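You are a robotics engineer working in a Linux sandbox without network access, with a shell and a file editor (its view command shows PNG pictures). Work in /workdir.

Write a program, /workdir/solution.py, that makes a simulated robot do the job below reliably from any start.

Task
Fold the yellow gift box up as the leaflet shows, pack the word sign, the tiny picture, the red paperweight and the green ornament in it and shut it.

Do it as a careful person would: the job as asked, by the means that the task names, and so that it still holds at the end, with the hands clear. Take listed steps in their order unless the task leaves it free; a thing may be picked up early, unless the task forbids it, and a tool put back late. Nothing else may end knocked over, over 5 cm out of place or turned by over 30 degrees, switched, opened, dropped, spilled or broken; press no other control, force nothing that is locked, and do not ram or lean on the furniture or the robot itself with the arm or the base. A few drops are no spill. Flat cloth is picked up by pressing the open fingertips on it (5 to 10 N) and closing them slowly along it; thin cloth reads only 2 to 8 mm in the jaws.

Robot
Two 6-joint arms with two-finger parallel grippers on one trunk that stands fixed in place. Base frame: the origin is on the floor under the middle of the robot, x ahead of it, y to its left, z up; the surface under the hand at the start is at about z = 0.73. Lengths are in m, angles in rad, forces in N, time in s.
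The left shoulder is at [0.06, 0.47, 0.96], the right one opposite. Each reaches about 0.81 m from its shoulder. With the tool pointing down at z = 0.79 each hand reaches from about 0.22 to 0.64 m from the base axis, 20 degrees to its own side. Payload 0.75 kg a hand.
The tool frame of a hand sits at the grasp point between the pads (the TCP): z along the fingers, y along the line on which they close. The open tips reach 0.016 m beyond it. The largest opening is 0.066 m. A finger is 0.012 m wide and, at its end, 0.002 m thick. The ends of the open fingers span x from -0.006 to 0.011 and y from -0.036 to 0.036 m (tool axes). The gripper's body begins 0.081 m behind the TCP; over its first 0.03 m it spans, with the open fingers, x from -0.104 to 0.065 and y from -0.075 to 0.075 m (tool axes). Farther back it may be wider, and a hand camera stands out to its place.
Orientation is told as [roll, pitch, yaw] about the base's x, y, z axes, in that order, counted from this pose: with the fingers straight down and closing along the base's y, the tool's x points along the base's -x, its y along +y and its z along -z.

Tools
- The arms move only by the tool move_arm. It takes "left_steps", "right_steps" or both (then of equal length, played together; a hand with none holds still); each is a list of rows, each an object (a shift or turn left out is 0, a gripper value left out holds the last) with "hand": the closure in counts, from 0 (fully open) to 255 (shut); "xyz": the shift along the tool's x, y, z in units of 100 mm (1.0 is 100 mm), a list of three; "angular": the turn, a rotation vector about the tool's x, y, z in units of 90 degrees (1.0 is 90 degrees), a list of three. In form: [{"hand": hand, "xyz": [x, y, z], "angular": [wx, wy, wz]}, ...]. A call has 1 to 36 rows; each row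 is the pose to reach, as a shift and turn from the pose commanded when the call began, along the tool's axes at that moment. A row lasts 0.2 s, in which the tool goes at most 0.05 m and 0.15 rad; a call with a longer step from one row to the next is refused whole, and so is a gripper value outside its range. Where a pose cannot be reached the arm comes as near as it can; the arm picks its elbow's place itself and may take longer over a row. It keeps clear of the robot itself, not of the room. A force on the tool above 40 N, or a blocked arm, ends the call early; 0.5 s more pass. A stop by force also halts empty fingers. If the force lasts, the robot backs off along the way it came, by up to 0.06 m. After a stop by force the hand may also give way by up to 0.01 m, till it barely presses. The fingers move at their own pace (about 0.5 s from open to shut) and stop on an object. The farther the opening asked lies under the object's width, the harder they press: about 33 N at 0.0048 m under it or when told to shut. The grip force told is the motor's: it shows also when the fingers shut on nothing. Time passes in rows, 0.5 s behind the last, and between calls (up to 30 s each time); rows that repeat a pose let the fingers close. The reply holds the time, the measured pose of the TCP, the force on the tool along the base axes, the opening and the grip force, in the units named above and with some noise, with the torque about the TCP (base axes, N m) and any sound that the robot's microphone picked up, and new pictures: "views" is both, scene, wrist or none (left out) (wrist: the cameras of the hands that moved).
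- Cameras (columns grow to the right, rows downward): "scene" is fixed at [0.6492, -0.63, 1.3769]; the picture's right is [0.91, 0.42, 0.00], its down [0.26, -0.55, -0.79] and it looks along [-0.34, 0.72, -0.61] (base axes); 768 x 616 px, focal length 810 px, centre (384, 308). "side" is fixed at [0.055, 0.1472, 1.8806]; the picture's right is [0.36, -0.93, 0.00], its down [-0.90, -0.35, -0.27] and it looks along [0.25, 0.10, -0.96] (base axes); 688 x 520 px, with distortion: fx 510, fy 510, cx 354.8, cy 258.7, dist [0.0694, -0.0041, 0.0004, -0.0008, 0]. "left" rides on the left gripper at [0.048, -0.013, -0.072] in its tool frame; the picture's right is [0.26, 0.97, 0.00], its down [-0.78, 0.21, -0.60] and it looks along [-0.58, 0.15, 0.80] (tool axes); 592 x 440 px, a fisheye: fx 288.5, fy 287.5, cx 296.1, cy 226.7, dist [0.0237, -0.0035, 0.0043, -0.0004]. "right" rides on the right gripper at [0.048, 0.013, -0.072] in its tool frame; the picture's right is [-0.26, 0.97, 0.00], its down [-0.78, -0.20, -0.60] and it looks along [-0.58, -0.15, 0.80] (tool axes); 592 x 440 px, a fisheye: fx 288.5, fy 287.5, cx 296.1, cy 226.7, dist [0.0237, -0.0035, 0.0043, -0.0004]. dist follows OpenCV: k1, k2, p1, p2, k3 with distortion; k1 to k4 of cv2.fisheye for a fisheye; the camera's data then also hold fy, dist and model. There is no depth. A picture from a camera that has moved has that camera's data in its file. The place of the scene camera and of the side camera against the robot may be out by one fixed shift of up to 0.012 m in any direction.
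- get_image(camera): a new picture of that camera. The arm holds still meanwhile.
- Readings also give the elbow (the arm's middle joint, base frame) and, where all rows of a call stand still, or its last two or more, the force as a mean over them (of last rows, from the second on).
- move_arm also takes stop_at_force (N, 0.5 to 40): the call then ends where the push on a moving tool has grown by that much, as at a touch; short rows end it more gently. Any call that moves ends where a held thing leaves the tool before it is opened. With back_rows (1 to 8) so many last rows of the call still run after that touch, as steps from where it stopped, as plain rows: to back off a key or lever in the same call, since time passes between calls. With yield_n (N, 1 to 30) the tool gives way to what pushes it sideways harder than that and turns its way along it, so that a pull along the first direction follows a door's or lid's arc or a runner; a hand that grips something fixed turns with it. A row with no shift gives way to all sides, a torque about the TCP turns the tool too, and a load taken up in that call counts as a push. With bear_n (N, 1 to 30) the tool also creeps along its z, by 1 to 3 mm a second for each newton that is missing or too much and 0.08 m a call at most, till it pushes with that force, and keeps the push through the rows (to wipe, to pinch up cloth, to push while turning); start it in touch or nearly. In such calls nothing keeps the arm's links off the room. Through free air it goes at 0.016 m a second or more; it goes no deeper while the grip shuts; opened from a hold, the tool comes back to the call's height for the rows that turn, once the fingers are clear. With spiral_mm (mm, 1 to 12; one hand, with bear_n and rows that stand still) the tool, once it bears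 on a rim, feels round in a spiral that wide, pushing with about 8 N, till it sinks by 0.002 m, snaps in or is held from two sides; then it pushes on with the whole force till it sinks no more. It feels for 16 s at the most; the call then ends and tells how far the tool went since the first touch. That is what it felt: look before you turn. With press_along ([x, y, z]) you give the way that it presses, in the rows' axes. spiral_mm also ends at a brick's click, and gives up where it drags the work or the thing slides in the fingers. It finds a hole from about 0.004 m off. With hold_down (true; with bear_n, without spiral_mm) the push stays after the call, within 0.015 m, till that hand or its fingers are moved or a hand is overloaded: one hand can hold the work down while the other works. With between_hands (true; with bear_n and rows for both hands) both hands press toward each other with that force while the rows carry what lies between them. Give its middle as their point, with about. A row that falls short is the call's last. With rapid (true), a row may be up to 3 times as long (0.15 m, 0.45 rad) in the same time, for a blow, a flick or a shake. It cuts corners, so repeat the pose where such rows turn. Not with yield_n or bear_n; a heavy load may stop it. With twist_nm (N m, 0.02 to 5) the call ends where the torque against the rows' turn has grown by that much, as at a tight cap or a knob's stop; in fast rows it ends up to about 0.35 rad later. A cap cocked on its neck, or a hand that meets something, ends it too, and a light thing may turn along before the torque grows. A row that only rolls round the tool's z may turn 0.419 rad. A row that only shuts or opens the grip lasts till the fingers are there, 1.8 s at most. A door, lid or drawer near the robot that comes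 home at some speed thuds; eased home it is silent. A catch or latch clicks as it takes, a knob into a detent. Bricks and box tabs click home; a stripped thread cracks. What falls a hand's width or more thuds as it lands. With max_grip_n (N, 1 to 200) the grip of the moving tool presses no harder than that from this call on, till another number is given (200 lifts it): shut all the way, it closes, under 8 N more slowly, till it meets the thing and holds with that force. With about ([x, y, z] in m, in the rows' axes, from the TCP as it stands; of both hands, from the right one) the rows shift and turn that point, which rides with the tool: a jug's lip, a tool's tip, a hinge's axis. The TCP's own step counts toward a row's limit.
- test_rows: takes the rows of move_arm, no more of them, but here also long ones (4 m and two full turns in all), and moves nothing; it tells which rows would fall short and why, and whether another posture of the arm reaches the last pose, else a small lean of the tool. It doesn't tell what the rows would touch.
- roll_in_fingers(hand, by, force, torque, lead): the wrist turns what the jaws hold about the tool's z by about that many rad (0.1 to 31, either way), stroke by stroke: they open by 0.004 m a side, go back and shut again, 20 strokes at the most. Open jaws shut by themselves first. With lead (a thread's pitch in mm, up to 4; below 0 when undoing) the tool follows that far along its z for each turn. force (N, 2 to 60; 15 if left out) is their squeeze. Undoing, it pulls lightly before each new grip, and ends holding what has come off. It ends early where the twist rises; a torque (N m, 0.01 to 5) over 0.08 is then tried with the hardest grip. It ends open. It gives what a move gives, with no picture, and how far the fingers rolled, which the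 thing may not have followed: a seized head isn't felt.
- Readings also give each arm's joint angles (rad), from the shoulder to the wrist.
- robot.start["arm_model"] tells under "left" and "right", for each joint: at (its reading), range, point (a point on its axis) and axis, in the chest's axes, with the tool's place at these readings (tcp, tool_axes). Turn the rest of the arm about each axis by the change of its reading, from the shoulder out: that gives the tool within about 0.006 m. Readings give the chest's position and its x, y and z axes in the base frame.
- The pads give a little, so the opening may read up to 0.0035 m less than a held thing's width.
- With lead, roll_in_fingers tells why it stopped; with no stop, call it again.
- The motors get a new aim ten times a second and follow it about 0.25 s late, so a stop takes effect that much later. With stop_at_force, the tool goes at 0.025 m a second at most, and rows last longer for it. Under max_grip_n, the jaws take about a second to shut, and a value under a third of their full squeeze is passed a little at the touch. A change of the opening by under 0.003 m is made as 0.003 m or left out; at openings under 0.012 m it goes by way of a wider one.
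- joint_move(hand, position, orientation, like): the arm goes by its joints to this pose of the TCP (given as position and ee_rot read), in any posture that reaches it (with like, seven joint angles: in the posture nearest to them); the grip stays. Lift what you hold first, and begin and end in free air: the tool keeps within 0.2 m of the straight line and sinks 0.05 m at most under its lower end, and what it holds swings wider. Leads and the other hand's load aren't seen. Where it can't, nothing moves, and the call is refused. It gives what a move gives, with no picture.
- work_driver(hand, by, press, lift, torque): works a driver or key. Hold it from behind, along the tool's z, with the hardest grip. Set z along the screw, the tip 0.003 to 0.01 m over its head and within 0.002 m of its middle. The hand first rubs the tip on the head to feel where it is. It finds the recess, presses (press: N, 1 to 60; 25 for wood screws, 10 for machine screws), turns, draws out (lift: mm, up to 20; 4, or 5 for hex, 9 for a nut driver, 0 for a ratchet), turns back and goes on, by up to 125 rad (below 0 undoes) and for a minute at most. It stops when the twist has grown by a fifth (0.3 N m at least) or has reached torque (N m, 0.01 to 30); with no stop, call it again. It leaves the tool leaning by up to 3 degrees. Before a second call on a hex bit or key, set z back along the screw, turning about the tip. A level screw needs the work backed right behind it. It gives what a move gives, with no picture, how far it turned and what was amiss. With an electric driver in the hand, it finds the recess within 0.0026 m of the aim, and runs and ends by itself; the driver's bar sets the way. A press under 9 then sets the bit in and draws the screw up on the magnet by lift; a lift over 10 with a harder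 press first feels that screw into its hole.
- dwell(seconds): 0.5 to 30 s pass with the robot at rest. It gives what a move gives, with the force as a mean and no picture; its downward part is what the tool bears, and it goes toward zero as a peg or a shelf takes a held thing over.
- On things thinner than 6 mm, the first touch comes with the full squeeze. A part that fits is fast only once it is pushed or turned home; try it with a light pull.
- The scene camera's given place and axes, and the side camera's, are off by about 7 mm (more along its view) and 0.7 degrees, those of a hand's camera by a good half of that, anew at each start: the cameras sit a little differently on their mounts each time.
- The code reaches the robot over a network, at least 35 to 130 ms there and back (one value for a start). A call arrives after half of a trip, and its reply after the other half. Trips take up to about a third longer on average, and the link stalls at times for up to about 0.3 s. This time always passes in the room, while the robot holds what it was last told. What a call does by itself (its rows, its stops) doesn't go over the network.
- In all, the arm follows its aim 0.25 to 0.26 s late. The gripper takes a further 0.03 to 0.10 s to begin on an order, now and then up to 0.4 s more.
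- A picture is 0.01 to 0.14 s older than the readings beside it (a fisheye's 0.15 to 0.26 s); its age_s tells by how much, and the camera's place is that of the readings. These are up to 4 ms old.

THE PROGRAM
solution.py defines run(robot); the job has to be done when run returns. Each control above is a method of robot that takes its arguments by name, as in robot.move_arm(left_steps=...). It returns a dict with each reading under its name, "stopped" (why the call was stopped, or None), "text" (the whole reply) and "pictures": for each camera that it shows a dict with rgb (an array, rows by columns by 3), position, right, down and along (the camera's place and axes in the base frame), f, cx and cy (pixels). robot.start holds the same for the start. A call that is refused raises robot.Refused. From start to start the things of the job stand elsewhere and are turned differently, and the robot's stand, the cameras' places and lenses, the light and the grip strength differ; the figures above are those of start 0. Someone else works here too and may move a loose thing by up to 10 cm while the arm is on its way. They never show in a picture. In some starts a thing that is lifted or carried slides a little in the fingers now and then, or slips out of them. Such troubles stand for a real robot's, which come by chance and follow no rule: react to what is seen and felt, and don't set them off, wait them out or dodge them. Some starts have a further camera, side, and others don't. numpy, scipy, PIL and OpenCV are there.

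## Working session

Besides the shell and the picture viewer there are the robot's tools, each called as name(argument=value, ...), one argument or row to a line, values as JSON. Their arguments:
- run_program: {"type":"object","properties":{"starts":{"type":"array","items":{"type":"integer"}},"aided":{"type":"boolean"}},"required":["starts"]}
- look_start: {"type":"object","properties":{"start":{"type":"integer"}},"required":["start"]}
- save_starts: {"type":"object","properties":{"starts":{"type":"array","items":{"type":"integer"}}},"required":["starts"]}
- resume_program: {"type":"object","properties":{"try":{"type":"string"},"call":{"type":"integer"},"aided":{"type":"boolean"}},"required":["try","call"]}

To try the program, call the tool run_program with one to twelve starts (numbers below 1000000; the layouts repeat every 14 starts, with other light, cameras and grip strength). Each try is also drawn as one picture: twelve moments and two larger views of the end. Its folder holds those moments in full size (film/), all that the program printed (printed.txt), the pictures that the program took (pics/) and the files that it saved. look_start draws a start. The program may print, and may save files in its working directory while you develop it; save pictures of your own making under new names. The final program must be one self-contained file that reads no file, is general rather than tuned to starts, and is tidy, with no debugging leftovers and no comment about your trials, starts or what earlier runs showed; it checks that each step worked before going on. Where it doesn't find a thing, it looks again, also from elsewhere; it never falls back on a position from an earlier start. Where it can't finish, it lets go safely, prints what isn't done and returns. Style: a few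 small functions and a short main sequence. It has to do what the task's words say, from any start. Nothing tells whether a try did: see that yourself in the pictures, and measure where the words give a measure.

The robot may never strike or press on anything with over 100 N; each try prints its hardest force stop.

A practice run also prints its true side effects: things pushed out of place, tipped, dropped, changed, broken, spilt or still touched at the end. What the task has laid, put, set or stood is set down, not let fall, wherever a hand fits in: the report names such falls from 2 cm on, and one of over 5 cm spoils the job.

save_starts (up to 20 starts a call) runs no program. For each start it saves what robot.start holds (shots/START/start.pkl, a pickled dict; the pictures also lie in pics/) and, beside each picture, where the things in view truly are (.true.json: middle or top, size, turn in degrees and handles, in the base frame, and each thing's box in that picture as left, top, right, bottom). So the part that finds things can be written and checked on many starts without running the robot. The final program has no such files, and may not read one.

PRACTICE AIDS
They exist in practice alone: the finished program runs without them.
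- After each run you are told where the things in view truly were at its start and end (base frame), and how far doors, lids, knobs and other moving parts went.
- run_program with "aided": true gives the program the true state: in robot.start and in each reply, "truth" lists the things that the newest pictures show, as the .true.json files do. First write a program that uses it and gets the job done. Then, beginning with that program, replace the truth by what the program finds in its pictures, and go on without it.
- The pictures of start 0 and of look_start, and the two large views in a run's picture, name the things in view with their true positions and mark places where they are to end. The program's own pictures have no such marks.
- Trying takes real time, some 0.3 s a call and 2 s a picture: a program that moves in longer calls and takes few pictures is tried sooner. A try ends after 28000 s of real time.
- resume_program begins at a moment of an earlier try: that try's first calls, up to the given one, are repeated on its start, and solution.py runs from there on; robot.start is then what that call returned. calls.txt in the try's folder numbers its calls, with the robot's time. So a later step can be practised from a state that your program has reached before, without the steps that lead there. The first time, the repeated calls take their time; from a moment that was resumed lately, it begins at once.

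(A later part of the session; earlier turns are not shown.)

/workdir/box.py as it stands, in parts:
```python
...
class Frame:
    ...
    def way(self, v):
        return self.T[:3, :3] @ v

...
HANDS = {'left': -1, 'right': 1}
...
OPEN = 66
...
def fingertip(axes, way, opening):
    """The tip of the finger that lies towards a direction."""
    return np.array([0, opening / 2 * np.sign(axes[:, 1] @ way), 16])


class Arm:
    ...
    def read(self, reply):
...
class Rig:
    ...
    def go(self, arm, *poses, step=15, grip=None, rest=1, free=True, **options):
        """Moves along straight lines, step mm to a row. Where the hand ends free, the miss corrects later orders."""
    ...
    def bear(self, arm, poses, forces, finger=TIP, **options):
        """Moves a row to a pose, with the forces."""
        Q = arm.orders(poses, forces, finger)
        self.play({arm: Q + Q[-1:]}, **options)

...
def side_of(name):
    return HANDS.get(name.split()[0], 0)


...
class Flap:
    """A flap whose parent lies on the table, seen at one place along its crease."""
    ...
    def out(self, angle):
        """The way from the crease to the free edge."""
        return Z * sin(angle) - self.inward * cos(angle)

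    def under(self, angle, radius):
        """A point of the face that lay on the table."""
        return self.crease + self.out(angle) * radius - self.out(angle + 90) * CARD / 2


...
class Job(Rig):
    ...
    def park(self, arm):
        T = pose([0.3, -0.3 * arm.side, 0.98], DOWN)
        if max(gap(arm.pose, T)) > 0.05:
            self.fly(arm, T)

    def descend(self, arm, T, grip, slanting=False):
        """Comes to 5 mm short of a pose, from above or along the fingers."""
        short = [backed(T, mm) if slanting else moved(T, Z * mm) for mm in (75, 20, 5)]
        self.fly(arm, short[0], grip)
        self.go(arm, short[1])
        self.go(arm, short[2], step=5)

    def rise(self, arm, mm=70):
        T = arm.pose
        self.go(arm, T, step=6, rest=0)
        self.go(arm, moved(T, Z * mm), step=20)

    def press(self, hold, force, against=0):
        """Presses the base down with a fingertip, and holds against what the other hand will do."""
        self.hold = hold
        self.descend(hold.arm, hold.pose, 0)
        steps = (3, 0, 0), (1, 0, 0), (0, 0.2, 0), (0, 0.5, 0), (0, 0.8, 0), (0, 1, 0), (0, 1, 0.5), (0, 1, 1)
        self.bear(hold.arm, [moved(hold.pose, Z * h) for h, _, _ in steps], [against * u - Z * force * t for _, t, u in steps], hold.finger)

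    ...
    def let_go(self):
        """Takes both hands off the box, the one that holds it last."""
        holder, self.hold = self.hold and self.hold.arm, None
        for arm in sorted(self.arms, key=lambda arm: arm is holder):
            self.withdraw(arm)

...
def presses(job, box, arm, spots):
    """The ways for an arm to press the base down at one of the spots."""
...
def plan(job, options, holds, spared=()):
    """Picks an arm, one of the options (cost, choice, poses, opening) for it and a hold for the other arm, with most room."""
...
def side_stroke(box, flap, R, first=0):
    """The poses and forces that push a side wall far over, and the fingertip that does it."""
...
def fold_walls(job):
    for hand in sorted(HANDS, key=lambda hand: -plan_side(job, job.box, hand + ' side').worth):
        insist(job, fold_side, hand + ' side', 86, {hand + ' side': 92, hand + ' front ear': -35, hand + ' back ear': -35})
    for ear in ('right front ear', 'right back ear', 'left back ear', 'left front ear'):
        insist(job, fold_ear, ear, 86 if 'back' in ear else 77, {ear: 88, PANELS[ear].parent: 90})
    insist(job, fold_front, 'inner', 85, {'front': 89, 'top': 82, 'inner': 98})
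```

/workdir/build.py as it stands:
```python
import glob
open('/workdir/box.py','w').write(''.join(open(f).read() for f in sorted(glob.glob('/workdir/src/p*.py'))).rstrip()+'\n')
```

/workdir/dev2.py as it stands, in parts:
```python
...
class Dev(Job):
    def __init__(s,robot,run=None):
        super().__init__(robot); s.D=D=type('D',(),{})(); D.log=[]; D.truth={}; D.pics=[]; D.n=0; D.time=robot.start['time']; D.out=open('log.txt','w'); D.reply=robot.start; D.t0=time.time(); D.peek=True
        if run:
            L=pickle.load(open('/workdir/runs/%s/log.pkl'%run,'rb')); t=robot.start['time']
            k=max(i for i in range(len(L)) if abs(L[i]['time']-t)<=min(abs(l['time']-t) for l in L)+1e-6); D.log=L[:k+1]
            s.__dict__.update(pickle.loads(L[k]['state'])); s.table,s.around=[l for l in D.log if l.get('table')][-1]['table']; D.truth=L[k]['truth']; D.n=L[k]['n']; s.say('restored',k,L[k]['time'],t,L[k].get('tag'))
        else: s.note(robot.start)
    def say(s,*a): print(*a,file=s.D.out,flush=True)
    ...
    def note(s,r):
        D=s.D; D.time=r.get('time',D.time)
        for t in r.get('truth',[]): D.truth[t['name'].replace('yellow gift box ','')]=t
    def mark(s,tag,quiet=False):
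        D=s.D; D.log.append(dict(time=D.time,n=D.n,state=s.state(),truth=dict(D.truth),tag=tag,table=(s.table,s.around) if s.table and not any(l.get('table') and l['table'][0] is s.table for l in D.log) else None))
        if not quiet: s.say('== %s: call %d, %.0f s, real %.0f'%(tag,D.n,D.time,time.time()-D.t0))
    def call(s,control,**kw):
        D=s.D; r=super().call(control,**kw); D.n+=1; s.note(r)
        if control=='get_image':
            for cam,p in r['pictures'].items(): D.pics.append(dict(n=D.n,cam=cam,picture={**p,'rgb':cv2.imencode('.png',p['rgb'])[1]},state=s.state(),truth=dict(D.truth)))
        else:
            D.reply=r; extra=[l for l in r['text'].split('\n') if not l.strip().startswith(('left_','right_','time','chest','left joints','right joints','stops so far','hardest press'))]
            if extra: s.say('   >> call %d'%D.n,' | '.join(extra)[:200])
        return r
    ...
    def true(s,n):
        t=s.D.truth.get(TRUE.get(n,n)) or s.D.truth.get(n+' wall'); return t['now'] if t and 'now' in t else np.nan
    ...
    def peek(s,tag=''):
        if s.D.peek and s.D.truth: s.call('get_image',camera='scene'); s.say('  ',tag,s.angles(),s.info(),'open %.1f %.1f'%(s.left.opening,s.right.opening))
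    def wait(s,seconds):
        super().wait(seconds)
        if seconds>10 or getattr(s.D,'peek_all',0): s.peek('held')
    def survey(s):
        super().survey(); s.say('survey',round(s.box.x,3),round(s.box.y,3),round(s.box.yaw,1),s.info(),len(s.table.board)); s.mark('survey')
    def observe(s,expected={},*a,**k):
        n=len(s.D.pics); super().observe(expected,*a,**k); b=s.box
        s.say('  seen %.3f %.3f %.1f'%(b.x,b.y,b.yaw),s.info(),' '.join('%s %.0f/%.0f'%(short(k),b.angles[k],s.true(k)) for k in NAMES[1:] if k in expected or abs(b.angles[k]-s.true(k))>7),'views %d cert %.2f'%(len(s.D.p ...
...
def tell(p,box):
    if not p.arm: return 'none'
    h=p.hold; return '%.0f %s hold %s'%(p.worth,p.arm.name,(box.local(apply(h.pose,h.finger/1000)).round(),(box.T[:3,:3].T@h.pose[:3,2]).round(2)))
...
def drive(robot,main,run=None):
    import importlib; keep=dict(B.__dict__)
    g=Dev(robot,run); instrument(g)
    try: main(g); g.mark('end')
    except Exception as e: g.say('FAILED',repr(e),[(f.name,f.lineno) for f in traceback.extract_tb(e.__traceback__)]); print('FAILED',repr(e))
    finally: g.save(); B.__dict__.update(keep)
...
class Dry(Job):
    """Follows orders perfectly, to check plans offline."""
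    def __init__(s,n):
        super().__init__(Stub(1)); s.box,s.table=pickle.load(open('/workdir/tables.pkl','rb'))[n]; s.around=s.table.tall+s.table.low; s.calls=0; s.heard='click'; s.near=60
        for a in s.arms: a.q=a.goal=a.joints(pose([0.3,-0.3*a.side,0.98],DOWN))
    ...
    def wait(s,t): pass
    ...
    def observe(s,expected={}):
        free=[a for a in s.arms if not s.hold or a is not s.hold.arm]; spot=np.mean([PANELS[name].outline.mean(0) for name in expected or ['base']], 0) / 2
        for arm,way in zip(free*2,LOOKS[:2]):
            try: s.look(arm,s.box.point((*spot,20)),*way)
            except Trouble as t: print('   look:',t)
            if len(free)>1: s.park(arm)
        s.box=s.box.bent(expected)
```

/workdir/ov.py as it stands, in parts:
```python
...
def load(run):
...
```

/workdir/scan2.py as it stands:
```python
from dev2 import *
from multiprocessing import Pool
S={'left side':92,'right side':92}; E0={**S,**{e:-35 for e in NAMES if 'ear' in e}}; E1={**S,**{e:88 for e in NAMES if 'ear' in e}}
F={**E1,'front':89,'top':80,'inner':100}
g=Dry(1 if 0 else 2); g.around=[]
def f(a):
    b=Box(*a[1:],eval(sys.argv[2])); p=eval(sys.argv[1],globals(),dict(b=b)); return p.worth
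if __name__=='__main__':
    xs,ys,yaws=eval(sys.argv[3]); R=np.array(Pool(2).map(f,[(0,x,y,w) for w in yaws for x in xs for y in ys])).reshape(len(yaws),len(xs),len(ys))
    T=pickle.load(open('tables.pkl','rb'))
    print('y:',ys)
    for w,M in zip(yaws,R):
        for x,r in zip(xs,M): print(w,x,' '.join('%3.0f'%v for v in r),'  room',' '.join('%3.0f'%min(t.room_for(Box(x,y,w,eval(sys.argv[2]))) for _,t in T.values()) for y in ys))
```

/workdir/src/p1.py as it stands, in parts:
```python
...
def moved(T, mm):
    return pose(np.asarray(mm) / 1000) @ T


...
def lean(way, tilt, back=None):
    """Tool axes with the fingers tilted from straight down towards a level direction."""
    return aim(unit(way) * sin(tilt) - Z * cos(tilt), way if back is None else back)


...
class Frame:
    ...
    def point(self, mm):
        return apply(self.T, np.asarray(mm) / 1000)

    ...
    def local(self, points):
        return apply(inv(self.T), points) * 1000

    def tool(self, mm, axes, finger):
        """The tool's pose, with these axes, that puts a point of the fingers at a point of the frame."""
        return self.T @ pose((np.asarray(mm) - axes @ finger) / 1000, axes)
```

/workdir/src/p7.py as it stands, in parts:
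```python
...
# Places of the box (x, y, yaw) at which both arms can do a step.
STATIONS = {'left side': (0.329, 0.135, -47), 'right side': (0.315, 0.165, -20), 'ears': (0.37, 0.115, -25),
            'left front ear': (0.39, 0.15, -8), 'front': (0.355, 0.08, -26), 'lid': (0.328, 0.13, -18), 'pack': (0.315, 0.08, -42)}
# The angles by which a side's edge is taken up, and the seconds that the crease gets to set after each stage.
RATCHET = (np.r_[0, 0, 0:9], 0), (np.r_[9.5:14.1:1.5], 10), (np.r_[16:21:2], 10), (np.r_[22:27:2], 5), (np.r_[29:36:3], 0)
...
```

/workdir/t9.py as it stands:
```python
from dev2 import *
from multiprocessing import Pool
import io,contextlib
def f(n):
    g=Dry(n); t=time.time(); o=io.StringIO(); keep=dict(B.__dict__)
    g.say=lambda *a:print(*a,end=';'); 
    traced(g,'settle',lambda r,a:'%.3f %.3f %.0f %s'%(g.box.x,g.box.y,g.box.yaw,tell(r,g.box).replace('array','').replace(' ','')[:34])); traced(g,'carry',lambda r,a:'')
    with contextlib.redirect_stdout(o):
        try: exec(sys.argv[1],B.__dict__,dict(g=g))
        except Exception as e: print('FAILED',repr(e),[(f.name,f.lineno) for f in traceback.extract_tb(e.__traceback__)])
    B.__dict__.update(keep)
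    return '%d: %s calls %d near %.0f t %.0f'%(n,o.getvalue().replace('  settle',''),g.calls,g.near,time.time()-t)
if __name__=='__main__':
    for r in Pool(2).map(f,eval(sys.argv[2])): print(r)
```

```bash
cd /workdir; python3 - <<'E'
s=open('src/p7.py').read()
a=s.index("STATIONS = {"); b=s.index("# The angles by which")
s=s[:a]+'''STATIONS = {'left side': (0.345, 0.14, -47), 'right side': (0.328, 0.168, -16), 'ears': (0.36, 0.14, -28),
            'left front ear': (0.42, 0.165, -24), 'front': (0.365, 0.09, -26), 'lid': (0.328, 0.13, -18), 'pack': (0.315, 0.08, -42)}
'''+s[b:]
open('src/p7.py','w').write(s)
E
python3 build.py; OMP_NUM_THREADS=1 python3 t9.py "fold_walls(g)" "[7,4]"
cat > solution.py <<'E'
import sys; sys.path.insert(0,'/workdir')
from dev2 import *
def run(robot): drive(robot,main)
def main(g):
    g.survey(); B.fold_walls(g)
E
```

```text
7:   carry ; 0.328 0.168 -16 22lefthold(([-25.,-20.,3.]),([0.08;  carry ; 0.360 0.140 -28 23righthold(([0.,20.,3.]),([0.37,-; 0.360 0.140 -28 27lefthold(([0.,-20.,3.]),([-0.02,; 0.360 0.140 -28 27lefthold(([0.,-20.,3.]),([-0.02,;  carry ; 0.420 0.180 -24 14righthold(([0.,20.,3.]),([0.27,-;  carry ; 0.365 0.105 -26 9righthold(([-86.,20.,20.]),([0.03; calls 248 near 15 t 21
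4:    !! hands 5 ['lift_edge', 'descend', 'fly', 'go']
   !! hands 5 ['lift_edge', 'descend', 'fly', 'go']
   !! hands 4 ['fold_side', 'lift_edge', 'descend', 'go']
   !! hands 10 ['insist', 'fold_side', 'lift_edge', 'bear']
   !! hands 10 ['insist', 'fold_side', 'lift_edge', 'bear']
   !! hands 10 ['insist', 'fold_side', 'lift_edge', 'go']
   !! hands 10 ['insist', 'fold_side', 'lift_edge', 'go']
   !! hands 9 ['fold_side', 'lift_edge', 'rise', 'go']
   !! hands 9 ['fold_side', 'lift_edge', 'rise', 'go']
   !! hands 6 ['fold_walls', 'insist', 'fold_side', 'bear']
   !! hands 8 ['fold_walls', 'insist', 'fold_side', 'bear']
   !! hands 9 ['fold_walls', 'insist', 'fold_side', 'bear']
   !! hands 9 ['fold_walls', 'insist', 'fold_side', 'bear']
   !! hands 8 ['fold_walls', 'insist', 'fold_side', 'go']
  carry ; 0.345 0.140 -47 19lefthold(([25.,-20.,3.]),([0.15,;  carry ; 0.360 0.140 -28 27righthold(([-0.,20.,3.]),([0.24,; 0.360 0.140 -28 27lefthold(([0.,-20.,3.]),([-0.02,; 0.360 0.140 -28 27lefthold(([0.,-20.,3.]),([-0.02,;  carry ; 0.420 0.165 -24 14righthold(([0.,20.,3.]),([0.26,-;  carry ; 0.365 0.090 -26 14righthold(([-86.,40.,20.]),([0.0; calls 248 near 4 t 29
```

run_program(
  starts=[1,8],
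  aided=true,
)

```text
start 1: the program ran to its end; ended at 1542 s after 475 calls; force stops 0; side effects: none; picture: runs/071_start1/film.png
truly, at the start (base frame, m): yellow gift box middle [0.292, 0.093, 0.731], turned -47.0 degrees; word sign middle [0.559, -0.056, 0.75], turned -60.0 degrees; yellow gift box inside top [0.293, 0.094, 0.733], turned -47.0 degrees; tiny picture middle [0.596, -0.151, 0.748], turned -74.0 degrees; red paperweight middle [0.466, -0.092, 0.751], turned -52.0 degrees; green ornament middle [0.504, -0.179, 0.75], turned -86.0 degrees; yellow gift box back wall middle [0.358, 0.154, 0.731], turned to -0.0 degrees (shut 90.0, open 0.0); yellow gift box right back ear middle [0.429, 0.076, 0.731], turned to 0.0 degrees (shut 90.0, open 0.0); yellow gift box right side middle [0.363, 0.015, 0.731], turned to 0.0 degrees (shut 90.0, open 0.0); yellow gift box left back ear middle [0.287, 0.231, 0.731], turned to 0.0 degrees (shut 90.0, open 0.0); yellow gift box lid middle [0.421, 0.211, 0.731], turned to -0.0 degrees (shut 90.0, open 0.0); yellow gift box left side middle [0.221, 0.17, 0.731], turned to 0.0 degrees (shut 90.0, open 0.0); yellow gift box right front ear middle [0.296, -0.046, 0.731], turned to 0.0 degrees (shut 90.0, open 0.0); yellow gift box front wall middle [0.225, 0.032, 0.731], turned to -0.0 degrees (shut 90.0, open 0.0); yellow gift box right lid wing middle [0.488, 0.143, 0.731], turned to 0.0 degrees (shut 90.0, open 0.0); yellow gift box left lid wing middle [0.358, 0.283, 0.731], turned to 0.0 degrees (shut 90.0, open 0.0)
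truly, at the end (base frame, m): yellow gift box middle [0.361, 0.086, 0.731], turned -29.0 degrees; word sign middle [0.56, -0.056, 0.75], turned -60.0 degrees; yellow gift box inside top [0.362, 0.087, 0.733], turned -29.0 degrees; tiny picture middle [0.596, -0.151, 0.748], turned -74.0 degrees; red paperweight middle [0.466, -0.092, 0.751], turned -52.0 degrees; green ornament middle [0.504, -0.179, 0.75], turned -86.0 degrees; yellow gift box left back ear middle [0.341, 0.191, 0.751], turned to 48.0 degrees (shut 90.0, open 0.0); yellow gift box left lid wing middle [0.365, 0.287, 0.732], turned to 0.7 degrees (shut 90.0, open 0.0); yellow gift box left side middle [0.286, 0.128, 0.751], turned to 88.6 degrees (shut 90.0, open 0.0); yellow gift box lid middle [0.447, 0.239, 0.732], turned to -0.0 degrees (shut 90.0, open 0.0); yellow gift box back wall middle [0.405, 0.165, 0.732], turned to 0.0 degrees (shut 90.0, open 0.0); yellow gift box lid flap middle [0.486, 0.309, 0.731], turned to 0.0 degrees (shut 90.0, open 0.0); yellow gift box right back ear middle [0.45, 0.113, 0.751], turned to 90.1 degrees (shut 90.0, open 0.0); yellow gift box left front ear middle [0.275, 0.057, 0.752], turned to 89.5 degrees (shut 90.0, open 0.0); yellow gift box wall top middle [0.328, 0.027, 0.771], turned to 82.6 degrees (shut 90.0, open 0.0); yellow gift box inner wall middle [0.33, 0.03, 0.752], turned to 96.3 degrees (shut 90.0, open 0.0)
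truly, parts that move: yellow gift box back wall turns from 90 (shut) to 0 (open) degrees: -0 at the start, -0.3 to 3 on the way, 0 at the end; yellow gift box right back ear turns from 90 (shut) to 0 (open) degrees: 0 at the start, -33.5 to 152.3 on the way, 90.1 at the end; yellow gift box right side turns from 90 (shut) to 0 (open) degrees: 0 at the start, 0 to 147.6 on the way, 88.7 at the end; yellow gift box left back ear turns from 90 (shut) to 0 (open) degrees: 0 at the start, -37.2 to 140.1 on the way, 48 at the end; yellow gift box lid turns from 90 (shut) to 0 (open) degrees: -0 at the start, -0.3 to 1.7 on the way, -0 at the end; yellow gift box left side turns from 90 (shut) to 0 (open) degrees: 0 at the start, 0 to 148.4 on the way, 88.6 at the end; yellow gift box right front ear turns from 90 (shut) to 0 (open) degrees: 0 at the start, -33.5 to 149.1 on the way, 89.5 at the end; yellow gift box front wall turns from 90 (shut) to 0 (open) degrees: -0 at the start, -0 to 91.7 on the way, 89.3 at the end

start 8: the program ran to its end; ended at 1650 s after 484 calls; force stops 0; side effects: none; picture: runs/071_start8/film.png
truly, at the start (base frame, m): yellow gift box middle [0.382, 0.159, 0.731], turned -84.0 degrees; word sign middle [0.541, -0.05, 0.75], turned -53.0 degrees; yellow gift box inside top [0.384, 0.159, 0.733], turned -84.0 degrees; tiny picture middle [0.589, -0.14, 0.748], turned -67.0 degrees; red paperweight middle [0.453, -0.096, 0.751], turned -45.0 degrees; green ornament middle [0.501, -0.178, 0.75], turned -79.0 degrees; yellow gift box left side middle [0.371, 0.264, 0.731], turned to 0.0 degrees (shut 90.0, open 0.0); yellow gift box front wall middle [0.292, 0.149, 0.731], turned to -0.0 degrees (shut 90.0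, open 0.0); yellow gift box left front ear middle [0.28, 0.254, 0.731], turned to 0.0 degrees (shut 90.0, open 0.0); yellow gift box wall top middle [0.27, 0.147, 0.731], turned to -0.0 degrees (shut 90.0, open 0.0); yellow gift box back wall middle [0.472, 0.169, 0.731], turned to -0.0 degrees (shut 90.0, open 0.0); yellow gift box left back ear middle [0.46, 0.273, 0.731], turned to 0.0 degrees (shut 90.0, open 0.0); yellow gift box inner wall middle [0.247, 0.145, 0.731], turned to 0.0 degrees (shut 90.0, open 0.0); yellow gift box right side middle [0.393, 0.055, 0.731], turned to 0.0 degrees (shut 90.0, open 0.0); yellow gift box right front ear middle [0.302, 0.045, 0.731], turned to 0.0 degrees (shut 90.0, open 0.0); yellow gift box right back ear middle [0.482, 0.065, 0.731], turned to 0.0 degrees (shut 90.0, open 0.0)
truly, at the end (base frame, m): yellow gift box middle [0.369, 0.102, 0.731], turned -28.0 degrees; word sign middle [0.541, -0.05, 0.75], turned -53.0 degrees; yellow gift box inside top [0.37, 0.104, 0.733], turned -28.0 degrees; tiny picture middle [0.589, -0.14, 0.748], turned -67.0 degrees; red paperweight middle [0.453, -0.096, 0.751], turned -45.0 degrees; green ornament middle [0.501, -0.178, 0.75], turned -79.0 degrees; yellow gift box left lid wing middle [0.367, 0.304, 0.732], turned to 1.2 degrees (shut 90.0, open 0.0); yellow gift box left back ear middle [0.345, 0.193, 0.752], turned to 84.8 degrees (shut 90.0, open 0.0); yellow gift box left side middle [0.293, 0.142, 0.751], turned to 87.9 degrees (shut 90.0, open 0.0); yellow gift box lid middle [0.451, 0.257, 0.732], turned to -0.2 degrees (shut 90.0, open 0.0); yellow gift box back wall middle [0.411, 0.182, 0.732], turned to 0.1 degrees (shut 90.0, open 0.0); yellow gift box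 lid flap middle [0.488, 0.329, 0.732], turned to 0.0 degrees (shut 90.0, open 0.0); yellow gift box right back ear middle [0.458, 0.133, 0.752], turned to 85.4 degrees (shut 90.0, open 0.0); yellow gift box left front ear middle [0.238, 0.077, 0.75], turned to -47.9 degrees (shut 90.0, open 0.0); yellow gift box inner wall middle [0.335, 0.037, 0.772], turned to 72.6 degrees (shut 90.0, open 0.0); yellow gift box right lid wing middle [0.537, 0.215, 0.732], turned to 0.2 degrees (shut 90.0, open 0.0)
truly, parts that move: yellow gift box left side turns from 90 (shut) to 0 (open) degrees: 0 at the start, 0 to 148.7 on the way, 87.9 at the end; yellow gift box front wall turns from 90 (shut) to 0 (open) degrees: -0 at the start, -0.2 to 93 on the way, 54 at the end; yellow gift box left front ear turns from 90 (shut) to 0 (open) degrees: 0 at the start, -82.7 to 0 on the way, -47.9 at the end; yellow gift box wall top turns from 90 (shut) to 0 (open) degrees: -0 at the start, -0 to 88.8 on the way, 46.5 at the end; yellow gift box back wall turns from 90 (shut) to 0 (open) degrees: -0 at the start, -0.4 to 2.8 on the way, 0.1 at the end; yellow gift box left back ear turns from 90 (shut) to 0 (open) degrees: 0 at the start, -38.5 to 142.5 on the way, 84.8 at the end; yellow gift box inner wall turns from 90 (shut) to 0 (open) degrees: 0 at the start, 0 to 131.4 on the way, 72.6 at the end; yellow gift box right side turns from 90 (shut) to 0 (open) degrees: 0 at the start, 0 to 145.9 on the way, 87.3 at the end
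inner: a hand fell short; trying again
```

```bash
cd /workdir; cut -c1-230 runs/071_start1/log.txt; echo; cut -c1-230 runs/071_start8/log.txt
```

```text
survey 0.298 0.099 -46.5 (0.292 0.093 -47.0 tilt 0) 1851
== survey: call 30, 103 s, real 119
== fold_side right side: call 30, 103 s, real 122
  lift_edge 35
   held RS148 RFE-34 RBE-34 (0.291 0.093 -48.0 tilt 0) open 0.0 36.8
  seen 0.299 0.097 -47.5 (0.292 0.091 -48.0 tilt 0) RS 89/88 RFE -14/-16 RBE -16/-16 views 2 cert 0.83 call 71
== fold_side left side: call 71, 259 s, real 276
== carry : call 71, 259 s, real 277
  seen 0.346 0.139 -47.4 (0.341 0.132 -48.0 tilt 0)  views 2 cert 0.94 call 86
  settle 20 left hold (array([ 25., -20.,   3.]), array([ 0.14,  0.63, -0.77]))
  lift_edge 8
  lift_edge 26
   held LS148 LFE-37 LBE-37 RS88 RFE-16 RBE-16 (0.341 0.134 -49.0 tilt 0) open 37.4 0.0
  seen 0.346 0.140 -48.2 (0.341 0.134 -49.0 tilt 0) LS 88/89 LFE -17/-18 LBE -17/-18 views 2 cert 0.89 call 137
== fold_ear right front ear: call 137, 494 s, real 449
== carry : call 137, 494 s, real 449
  seen 0.362 0.139 -28.1 (0.357 0.132 -29.0 tilt 0)  views 2 cert 0.88 call 152
  settle 27 right hold (array([ 0., 20.,  3.]), array([ 0.25, -0.34, -0.91]))
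   held LS87 LFE-18 LBE-18 RS80 RFE149 RBE-16 (0.357 0.131 -29.0 tilt 0) open 0.0 0.0
  seen 0.363 0.138 -28.3 (0.358 0.130 -29.0 tilt 0) RS 79/78 RFE 89/89 views 2 cert 0.90 call 176
== fold_ear right back ear: call 176, 633 s, real 532
  settle 27 left hold (array([  0., -20.,   3.]), array([-0.02,  0.64, -0.77]))
   held LS87 LFE-18 LBE-18 RS80 RFE89 RBE152 (0.358 0.131 -29.0 tilt 0) open 0.0 0.0
  seen 0.363 0.138 -28.1 (0.358 0.130 -29.0 tilt 0) RS 81/80 RBE 90/91 views 2 cert 0.90 call 200
== fold_ear left back ear: call 200, 720 s, real 588
  settle 27 left hold (array([  0., -20.,   3.]), array([-0.01,  0.42, -0.91]))
   held LS84 LFE-18 LBE140 RS80 RFE89 RBE91 (0.358 0.131 -29.0 tilt 0) open 0.0 0.0
  seen 0.363 0.139 -28.3 (0.358 0.132 -29.0 tilt 0) LS 84/84 LBE 83/84 views 2 cert 0.90 call 226
== fold_ear left back ear: call 226, 815 s, real 650
  settle 27 left hold (array([  0., -20.,   3.]), array([-0.02,  0.64, -0.77]))
   held LS82 LFE-18 LBE138 RS80 RFE89 RBE91 (0.359 0.133 -29.0 tilt 0) open 0.0 0.0
  seen 0.364 0.139 -28.3 (0.359 0.133 -29.0 tilt 0) LS 82/82 LBE 83/84 views 2 cert 0.90 call 251
== fold_ear left front ear: call 251, 918 s, real 714
== carry : call 251, 918 s, real 715
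  seen 0.422 0.161 -24.1 (0.417 0.152 -25.0 tilt 0)  views 2 cert 0.84 call 267
  settle 16 right hold (array([ 0., 20.,  3.]), array([ 0.26, -0.33, -0.91]))
   held LS83 LFE143 LBE84 RS80 RFE89 RBE91 (0.418 0.152 -26.0 tilt 0) open 0.0 0.0
  seen 0.424 0.160 -24.7 (0.419 0.152 -26.0 tilt 0) LS 83/83 LFE 85/85 views 2 cert 0.92 call 291
== fold_front inner: call 291, 1066 s, real 802
== carry : call 291, 1066 s, real 803
  seen 0.368 0.091 -26.2 (0.362 0.084 -27.0 tilt 0)  views 2 cert 0.85 call 307
  settle 17 right hold (array([-86.,  40.,  20.]), array([ 0.03, -0.57, -0.82]))
== stand_front : call 312, 1138 s, real 839
   held FW92 WT26 IW4 LID2 LS88 LFE111 LBE46 RS80 RFE99 RBE90 (0.369 0.088 -25.0 tilt 0) open 2.0 0.0
  seen 0.375 0.095 -24.5 (0.368 0.087 -26.0 tilt 0) FW 64/53 WT 0/17 LBE 83/47 views 2 cert 0.81 call 329
== latch_front : call 329, 1196 s, real 885
   >> call 351 heard: click, click
  seen 0.375 0.096 -25.2 (0.368 0.087 -26.0 tilt 0) FW 89/89 WT 71/80 IW 80/99 LBE 83/64 RS 81/89 views 2 cert 0.75 call 367
== fold_front inner: call 367, 1286 s, real 955
  settle 16 right hold (array([-86.,  40.,  20.]), array([ 0.03, -0.57, -0.82]))
  seen 0.377 0.096 -24.7 (0.370 0.088 -26.0 tilt 1) FW 89/89 WT 71/80 IW 80/99 LBE 83/36 RS 81/89 views 2 cert 0.75 call 377
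== latch_front : call 377, 1316 s, real 977
  seen 0.374 0.094 -26.6 (0.368 0.086 -27.0 tilt 0) FW 89/89 WT 74/83 IW 78/96 LBE 83/54 RS 81/89 views 2 cert 0.73 call 421
== fold_front inner: call 421, 1415 s, real 1056
  settle 16 right hold (array([-86.,  40.,  20.]), array([ 0.03, -0.57, -0.82]))
  seen 0.372 0.094 -27.6 (0.366 0.085 -29.0 tilt 1) FW 90/89 WT 74/83 IW 78/96 LBE 83/32 RS 81/89 views 2 cert 0.71 call 431
== latch_front : call 431, 1446 s, real 1078
  seen 0.368 0.094 -28.1 (0.361 0.086 -29.0 tilt 0) FW 88/89 WT 72/83 IW 80/96 LBE 83/48 RS 81/89 views 2 cert 0.73 call 475
== end: call 475, 1542 s, real 1154

survey 0.379 0.159 -83.7 (0.382 0.159 -84.0 tilt 0) 1755
== survey: call 30, 97 s, real 108
== fold_side left side: call 30, 97 s, real 109
  lift_edge 14.0
  lift_edge 8
  lift_edge 8
   held  (0.382 0.162 -84.0 tilt 0) open 36.0 0.0
  seen 0.378 0.162 -83.6 (0.382 0.162 -84.0 tilt 0) LS -1/0 LFE 1/0 LBE -0/0 views 2 cert 0.91 call 90
== fold_side left side: call 90, 297 s, real 302
  lift_edge 14.0
  lift_edge 8
  lift_edge 8
   held  (0.382 0.164 -84.0 tilt 0) open 36.0 0.0
  seen 0.379 0.163 -83.8 (0.382 0.164 -84.0 tilt 0) LS -1/0 LFE 1/0 LBE -1/0 views 2 cert 0.90 call 150
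== fold_side left side: call 150, 501 s, real 454
  lift_edge 8
  lift_edge 14.0
  lift_edge 8
   held  (0.381 0.166 -84.0 tilt 0) open 35.7 0.0
  seen 0.378 0.166 -83.9 (0.381 0.166 -84.0 tilt 0) LS -1/0 LFE 2/-0 LBE -1/0 views 2 cert 0.91 call 210
== fold_side left side: call 210, 709 s, real 588
  lift_edge 8
  lift_edge 35
   held LS149 LFE-38 LBE-38 (0.382 0.167 -85.0 tilt 0) open 36.4 0.0
  seen 0.378 0.167 -84.4 (0.381 0.167 -85.0 tilt 0) LS 90/89 LFE 93/-19 LBE -20/-19 views 2 cert 0.87 call 261
== fold_side right side: call 261, 885 s, real 701
== carry : call 261, 885 s, real 701
  seen 0.329 0.166 -16.2 (0.333 0.166 -17.0 tilt 0) LFE 93/-19 views 2 cert 0.79 call 276
  settle 8 left hold (array([ -0., -20.,   3.]), array([ 0.08,  0.64, -0.77]))
   !! hands within 8 mm at call 280
   !! hands within 5 mm at call 281
  lift_edge 35
   held LS89 LFE-19 LBE-19 RS146 RFE-28 RBE-28 (0.332 0.168 -15.0 tilt 0) open 36.4 0.0
  seen 0.328 0.166 -14.9 (0.332 0.167 -15.0 tilt 0) LFE 93/-19 RS 88/87 RFE -13/-13 RBE -14/-13 views 2 cert 0.80 call 315
== fold_ear right front ear: call 315, 1083 s, real 823
== carry : call 315, 1083 s, real 824
  seen 0.361 0.139 -28.4 (0.364 0.140 -29.0 tilt 0) LFE 93/-19 views 2 cert 0.81 call 330
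  settle 27 right hold (array([ 0., 20.,  3.]), array([ 0.25, -0.34, -0.91]))
   held LS89 LFE-19 LBE-19 RS78 RFE144 RBE-13 (0.365 0.140 -29.0 tilt 0) open 0.0 0.0
  seen 0.362 0.139 -28.5 (0.365 0.139 -29.0 tilt 0) LFE 93/-19 RS 78/77 RFE 85/86 views 2 cert 0.81 call 354
== fold_ear right back ear: call 354, 1224 s, real 906
  settle 27 left hold (array([  0., -20.,   3.]), array([-0.02,  0.64, -0.77]))
   held LS88 LFE-19 LBE-19 RS82 RFE86 RBE144 (0.366 0.140 -29.0 tilt 0) open 0.0 0.0
  seen 0.363 0.141 -28.4 (0.366 0.141 -29.0 tilt 0) LFE 93/-19 RS 82/82 RBE 88/86 views 2 cert 0.79 call 378
== fold_ear left back ear: call 378, 1323 s, real 968
  settle 27 left hold (array([  0., -20.,   3.]), array([-0.02,  0.64, -0.77]))
   held LS83 LFE-19 LBE142 RS82 RFE86 RBE86 (0.367 0.142 -28.0 tilt 0) open 0.0 0.0
  seen 0.363 0.141 -28.3 (0.367 0.142 -28.0 tilt 0) LS 83/83 LFE 93/-19 LBE 87/85 views 2 cert 0.84 call 404
== fold_front inner: call 404, 1425 s, real 1035
== carry : call 404, 1425 s, real 1035
  seen 0.367 0.104 -26.5 (0.370 0.105 -27.0 tilt 0) LFE 93/-19 views 2 cert 0.78 call 421
  settle 8 right hold (array([-86.,  20.,  20.]), array([ 0.03, -0.57, -0.82]))
== stand_front : call 426, 1502 s, real 1073
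   held FW93 WT1 IW1 LID2 LS86 LFE-83 LBE85 RS81 RFE113 RBE86 (0.373 0.107 -25.0 tilt 0) open 2.0 0.0
  seen 0.371 0.107 -25.2 (0.373 0.106 -26.0 tilt 0) FW 55/54 LFE 93/-48 views 2 cert 0.80 call 443
== latch_front : call 443, 1560 s, real 1123
   >> call 469 right hand out of reach, approached as far as the arm can: row 5 (row 5: joint 2 at its end (1 is at the shoulder); short by 0.003 m and 0.017 rad)
  TROUBLE a hand fell short [('latch_front', 1283), ('work', 933), ('play', 37)]
  TROUBLE a hand fell short [('fold_front', 1300), ('w', 65), ('latch_front', 1283)]
  PRINT inner: a hand fell short; trying again
  seen 0.365 0.101 -27.5 (0.369 0.102 -28.0 tilt 0) FW 56/54 WT 44/46 IW 88/73 LFE 93/-48 views 2 cert 0.66 call 484
== end: call 484, 1650 s, real 1192
```

```bash
cd /workdir; python3 - <<'E'
import pickle
st=pickle.load(open('shots/1/start.pkl','rb'))
m=st['arm_model']['left']; print([(j['range']) for j in (m['joints'] if 'joints' in m else m)]) if 1 else 0
E
cat > lifttest.py <<'E'
from dev2 import *
def lift_ear(job, arm, flap, R, force, top=52):
    box, finger = job.box, fingertip(R, -flap.inward, OPEN)
    start = box.tool(flap.under(0, flap.length + 4), R, finger)
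    job.descend(arm, start, OPEN)
    job.bear(arm, [moved(start, Z * h) for h in (3, 1, 0, -1)], [-Z * f for f in (0, 0, 1, 3)], finger)
    floor, arm.grip = box.local(arm.point(finger))[2], 0
    job.bear(arm, [moved(start, -Z)] * 10, [-Z * 3] * 10, finger, max_grip_n=4.5)
    seated, finger, arm.goal, reached = arm.opening, fingertip(R, -flap.inward, arm.opening), arm.q, 0
    error = (*box.local(arm.point(finger))[:2], floor) - flap.under(0, flap.length); job.say('  seat %.1f'%seated,error.round(1))
    for angles in (np.r_[0,0,0:9],np.r_[10:21:2],np.r_[22:33:2],np.r_[35:top+1:3]):
        forces = [box.way(flap.out(a + 90) * (min(a, 20) / 6 - 1.5) - flap.out(a) * min(6 + a / 4, force)) for a in angles]
        job.bear(arm, [box.tool(flap.under(a, flap.length+min(a,25)/15) + error, R, finger) for a in angles], forces, finger)
        p=box.local(arm.point(fingertip(R, -flap.inward, arm.opening)))-flap.crease-error; u=-p@flap.inward
        job.peek('a%d: r%.1f a%.0f y%.1f'%(angles[-1],np.hypot(u,p[2])-flap.length,np.degrees(np.arctan2(p[2]+1.5,u)),p[1]))
        if seated - arm.opening > 22: break
    else: job.wait(8)
    T = arm.pose
    job.go(arm, T, grip=OPEN, rest=2, free=False, max_grip_n=200)
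    job.go(arm, moved(T, box.way(-flap.inward * 12)), step=8)
    job.rise(arm, 40); job.peek('rest')
def plan2(job, box, name, ends=(1,-1)):
    plans = []
    for end in ends:
        options = []
        for (rank, then), flip in product(enumerate([20, 0, 35]), (1, -1)):
            lifted, pushed = Flap(name, 88 * end), Flap(name, then * end); lifted.length=37.5
            R = lean(lifted.inward, 7, Y * flip)
            up = [box.tool(lifted.under(a, lifted.length + 4), R, fingertip(R, -lifted.inward, 45)) for a in (0, 50)]
            over = side_stroke(box, pushed, R)[0]
            options.append((rank, (lifted, pushed, R), up + over[::4] + over[-1:], 45))
        spots = [(x * side_of(name), y * end) for y in (65, 85) for x in (0, -25,-50,-70)]
        plans.append(plan(job, options, lambda arm: presses(job, box, arm, spots)))
    return plans
if __name__=='__main__':
    from multiprocessing import Pool
    def f(n):
        g=Dry(n); return n,[(h,tell(p,g.box).replace('array','').replace(' ','')[:26]) for h in HANDS for p in plan2(g,g.box,h+' side')]
    for r in Pool(2).map(f,sorted(pickle.load(open('tables.pkl','rb')))): print(r)
E
OMP_NUM_THREADS=1 python3 lifttest.py
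```

```text
(0, [('left', 'none'), ('left', 'none'), ('right', 'none'), ('right', 'none')])
(2, [('left', 'none'), ('left', 'none'), ('right', 'none'), ('right', 'none')])
(3, [('left', 'none'), ('left', 'none'), ('right', 'none'), ('right', 'none')])
(4, [('left', 'none'), ('left', 'none'), ('right', 'none'), ('right', 'none')])
(5, [('left', '24lefthold(([25.,65.,3.]),'), ('left', 'none'), ('right', '24righthold(([-50.,65.,3.]'), ('right', '3righthold(([-50.,-65.,3.]')])
(6, [('left', 'none'), ('left', 'none'), ('right', 'none'), ('right', '13lefthold(([0.,-85.,3.]),')])
(7, [('left', 'none'), ('left', 'none'), ('right', 'none'), ('right', 'none')])
(8, [('left', '24lefthold(([70.,65.,3.]),'), ('left', '25lefthold(([25.,-65.,3.])'), ('right', 'none'), ('right', 'none')])
(9, [('left', 'none'), ('left', '8lefthold(([70.,-65.,3.]),'), ('right', 'none'), ('right', 'none')])
(10, [('left', 'none'), ('left', 'none'), ('right', 'none'), ('right', 'none')])
(11, [('left', '18lefthold(([70.,65.,3.]),'), ('left', '3lefthold(([25.,-65.,3.]),'), ('right', 'none'), ('right', '17righthold(([-70.,-65.,3.')])
(13, [('left', 'none'), ('left', '7lefthold(([25.,-65.,3.]),'), ('right', 'none'), ('right', 'none')])Traceback (most recent call last):
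  File "<stdin>", line 3, in <module>
TypeError: string indices must be integers, not 'str'
```

```bash
cd /workdir; python3 - <<'E'
import pickle
st=pickle.load(open('shots/1/start.pkl','rb'))
m=st['arm_model']['left']; print({k:(v.get('range') if isinstance(v,dict) else v) for k,v in m.items()})
s=open('dev2.py').read()
s=s.replace("D=s.D; r=super().call(control,**kw); D.n+=1; s.note(r)","D=s.D; t=time.time(); r=super().call(control,**kw); D.spent[control=='get_image']+=time.time()-t; D.n+=1; s.note(r)").replace("D.peek=True","D.peek=True; D.spent=[0,0]").replace("real %.0f'%(tag,D.n,D.time,time.time()-D.t0)","real %.0f (moves %.0f pics %.0f)'%(tag,D.n,D.time,time.time()-D.t0,*D.spent)")
open('dev2.py','w').write(s)
E
sed -n 28,33p runs/071_start8/calls.txt | cut -c1-100
cat > solution.py <<'E'
import sys; sys.path.insert(0,'/workdir')
from lifttest import *
def run(robot): drive(robot,main,'071_start8')
def main(g):
    for p in plan2(g,g.box,'left side'):
        _,arm,(lifted,pushed,R),hold=p; g.say(tell(p,g.box))
        g.press(hold,22,against=g.box.way(-lifted.inward*5)); g.mark('held')
        lift_ear(g,arm,lifted,R,8); g.park(arm); g.let_go(); g.mark('lifted'); g.observe({'left side':10,'left front ear':10,'left back ear':10})
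        if g.true('left side')>3: break
E
```

```text
{'at': [0.91106, 0.30788, 0.0, 1.30882, -0.00052, 1.54235, 0.90635], 'range': [[-3.05433, 3.05433], [-1.81514, 1.22173], [0.0, 0.0], [0.03491, 3.10669], [-3.05433, 3.05433], [-1.8326, 2.19911], [-3.05433, 3.05433]], 'point': [[0.06, 0.47, -0.048], [0.06, 0.47, 0.0], [0.06, 0.47, 0.0], [0.1505, 0.3533, 0.2679], [0.273, 0.1955, 0.2587], [0.3342, 0.1166, 0.2541], [0.3331, 0.118, 0.1494]], 'axis': [[0.0, 0.0, -1.0], [0.7901, 0.613, 0.0], [0.0, 0.0, 0.0], [0.7901, 0.613, 0.0], [-0.6123, 0.7893, 0.0459], [0.7901, 0.613, 0.0005], [0.0103, -0.0142, 0.9998]], 'slides': [False, False, False, False, False, False, False], 'tcp': [0.3322, 0.1194, 0.0544], 'tool_axes': [[-0.9999, 0.0038, 0.0096], [0.0039, 0.9999, 0.0141], [-0.0095, 0.0142, -0.9999]]}
28 89.3 s move_arm
29 89.4 s get_image
30 97.0 s move_arm
31 103.1 s move_arm
32 105.2 s move_arm
33 106.6 s move_arm
```

resume_program(
  try="runs/071_start8",
  call=30,
  aided=true,
)

```text
start 8: the program ran to its end; ended at 245 s after 58 calls; force stops 0; side effects: none; picture: runs/072_start8/film.png
truly, at the start (base frame, m): yellow gift box middle [0.382, 0.159, 0.731], turned -84.0 degrees; word sign middle [0.541, -0.05, 0.75], turned -53.0 degrees; yellow gift box inside top [0.384, 0.159, 0.733], turned -84.0 degrees; tiny picture middle [0.589, -0.14, 0.748], turned -67.0 degrees; red paperweight middle [0.453, -0.096, 0.751], turned -45.0 degrees; green ornament middle [0.501, -0.178, 0.75], turned -79.0 degrees; yellow gift box left side middle [0.371, 0.264, 0.731], turned to 0.0 degrees (shut 90.0, open 0.0); yellow gift box front wall middle [0.292, 0.149, 0.731], turned to -0.0 degrees (shut 90.0, open 0.0); yellow gift box left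 front ear middle [0.28, 0.254, 0.731], turned to 0.0 degrees (shut 90.0, open 0.0); yellow gift box wall top middle [0.27, 0.147, 0.731], turned to -0.0 degrees (shut 90.0, open 0.0); yellow gift box back wall middle [0.472, 0.169, 0.731], turned to -0.0 degrees (shut 90.0, open 0.0); yellow gift box left back ear middle [0.46, 0.273, 0.731], turned to 0.0 degrees (shut 90.0, open 0.0); yellow gift box inner wall middle [0.247, 0.145, 0.731], turned to 0.0 degrees (shut 90.0, open 0.0); yellow gift box right side middle [0.393, 0.055, 0.731], turned to 0.0 degrees (shut 90.0, open 0.0); yellow gift box right front ear middle [0.302, 0.045, 0.731], turned to 0.0 degrees (shut 90.0, open 0.0); yellow gift box right back ear middle [0.482, 0.065, 0.731], turned to 0.0 degrees (shut 90.0, open 0.0)
truly, at the end (base frame, m): yellow gift box middle [0.382, 0.162, 0.732], turned -84.0 degrees; word sign middle [0.541, -0.05, 0.75], turned -53.0 degrees; yellow gift box inside top [0.384, 0.162, 0.733], turned -84.0 degrees; tiny picture middle [0.589, -0.14, 0.748], turned -67.0 degrees; red paperweight middle [0.453, -0.096, 0.751], turned -45.0 degrees; green ornament middle [0.501, -0.178, 0.75], turned -79.0 degrees; yellow gift box left front ear middle [0.28, 0.257, 0.732], turned to 0.3 degrees (shut 90.0, open 0.0); yellow gift box left side middle [0.371, 0.267, 0.732], turned to 0.8 degrees (shut 90.0, open 0.0); yellow gift box front wall middle [0.292, 0.152, 0.732], turned to 0.2 degrees (shut 90.0, open 0.0); yellow gift box wall top middle [0.27, 0.15, 0.732], turned to -0.0 degrees (shut 90.0, open 0.0); yellow gift box left back ear middle [0.46, 0.276, 0.732], turned to 0.1 degrees (shut 90.0, open 0.0); yellow gift box inner wall middle [0.247, 0.147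, 0.732], turned to -0.0 degrees (shut 90.0, open 0.0); yellow gift box back wall middle [0.472, 0.172, 0.732], turned to -0.1 degrees (shut 90.0, open 0.0); yellow gift box left lid wing middle [0.549, 0.276, 0.732], turned to -0.0 degrees (shut 90.0, open 0.0); yellow gift box right front ear middle [0.303, 0.048, 0.732], turned to 0.1 degrees (shut 90.0, open 0.0); yellow gift box right side middle [0.393, 0.057, 0.732], turned to 0.5 degrees (shut 90.0, open 0.0)
truly, parts that move: yellow gift box left side turns from 90 (shut) to 0 (open) degrees: 0 at the start, -0.1 to 7.2 on the way, 0.8 at the end; yellow gift box front wall turns from 90 (shut) to 0 (open) degrees: -0 at the start, -0 to 0.2 on the way, 0.2 at the end; yellow gift box left front ear turns from 90 (shut) to 0 (open) degrees: 0 at the start, 0 to 2.5 on the way, 0.3 at the end; yellow gift box wall top turns from 90 (shut) to 0 (open) degrees: -0 at the start, -0 to -0 on the way, -0 at the end; yellow gift box back wall turns from 90 (shut) to 0 (open) degrees: -0 at the start, -0.2 to 0.4 on the way, -0.1 at the end; yellow gift box left back ear turns from 90 (shut) to 0 (open) degrees: 0 at the start, 0 to 8 on the way, 0.1 at the end; yellow gift box inner wall turns from 90 (shut) to 0 (open) degrees: 0 at the start, 0 to 0 on the way, -0 at the end; yellow gift box right side turns from 90 (shut) to 0 (open) degrees: 0 at the start, 0 to 0.5 on the way, 0.5 at the end
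```

```bash
cd /workdir; cut -c1-230 runs/072_start8/log.txt
```

```text
restored 1 97.0 97.0 fold_side left side
24 left hold (array([70., 65.,  3.]), array([-0.54,  0.35, -0.77]))
== held: call 34, 109 s, real 6 (moves 6 pics 0)
  seat 49.3 [-1.5  1.1  0.6]
   a8: r-0.4 a4 y0.0 LS4 LBE1 (0.383 0.161 -84.0 tilt 0) open 49.6 0.0
   a20: r-0.1 a19 y-0.5  (0.383 0.161 -84.0 tilt 0) open 49.6 0.0
   a32: r-14.1 a98 y-8.8  (0.383 0.161 -84.0 tilt 0) open 15.6 0.0
   rest  (0.383 0.161 -84.0 tilt 0) open 66.0 0.0
== lifted: call 54, 150 s, real 35 (moves 31 pics 3)
  seen 0.378 0.161 -83.7 (0.382 0.161 -84.0 tilt 0) LS -3/0 LFE 2/0 LBE 0/0 views 2 cert 0.91 call 60
25 left hold (array([ 27., -64.,   3.]), array([-0.54,  0.35, -0.77]))
== held: call 64, 187 s, real 61 (moves 46 pics 5)
  seat 58.1 [-4.1 -0.2  0.3]
   a8: r-5.0 a6 y-2.1 LS3 LFE2 (0.382 0.162 -84.0 tilt 0) open 46.6 0.0
   a20: r-16.6 a54 y-1.1 LS1 (0.382 0.162 -84.0 tilt 0) open 30.3 0.0
   rest LS1 (0.382 0.162 -84.0 tilt 0) open 66.0 0.0
== lifted: call 82, 225 s, real 88 (moves 71 pics 7)
  seen 0.379 0.161 -83.5 (0.382 0.162 -84.0 tilt 0) LS -1/1 LFE 3/0 LBE -0/0 views 2 cert 0.93 call 88
== end: call 88, 245 s, real 108 (moves 79 pics 9)
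```

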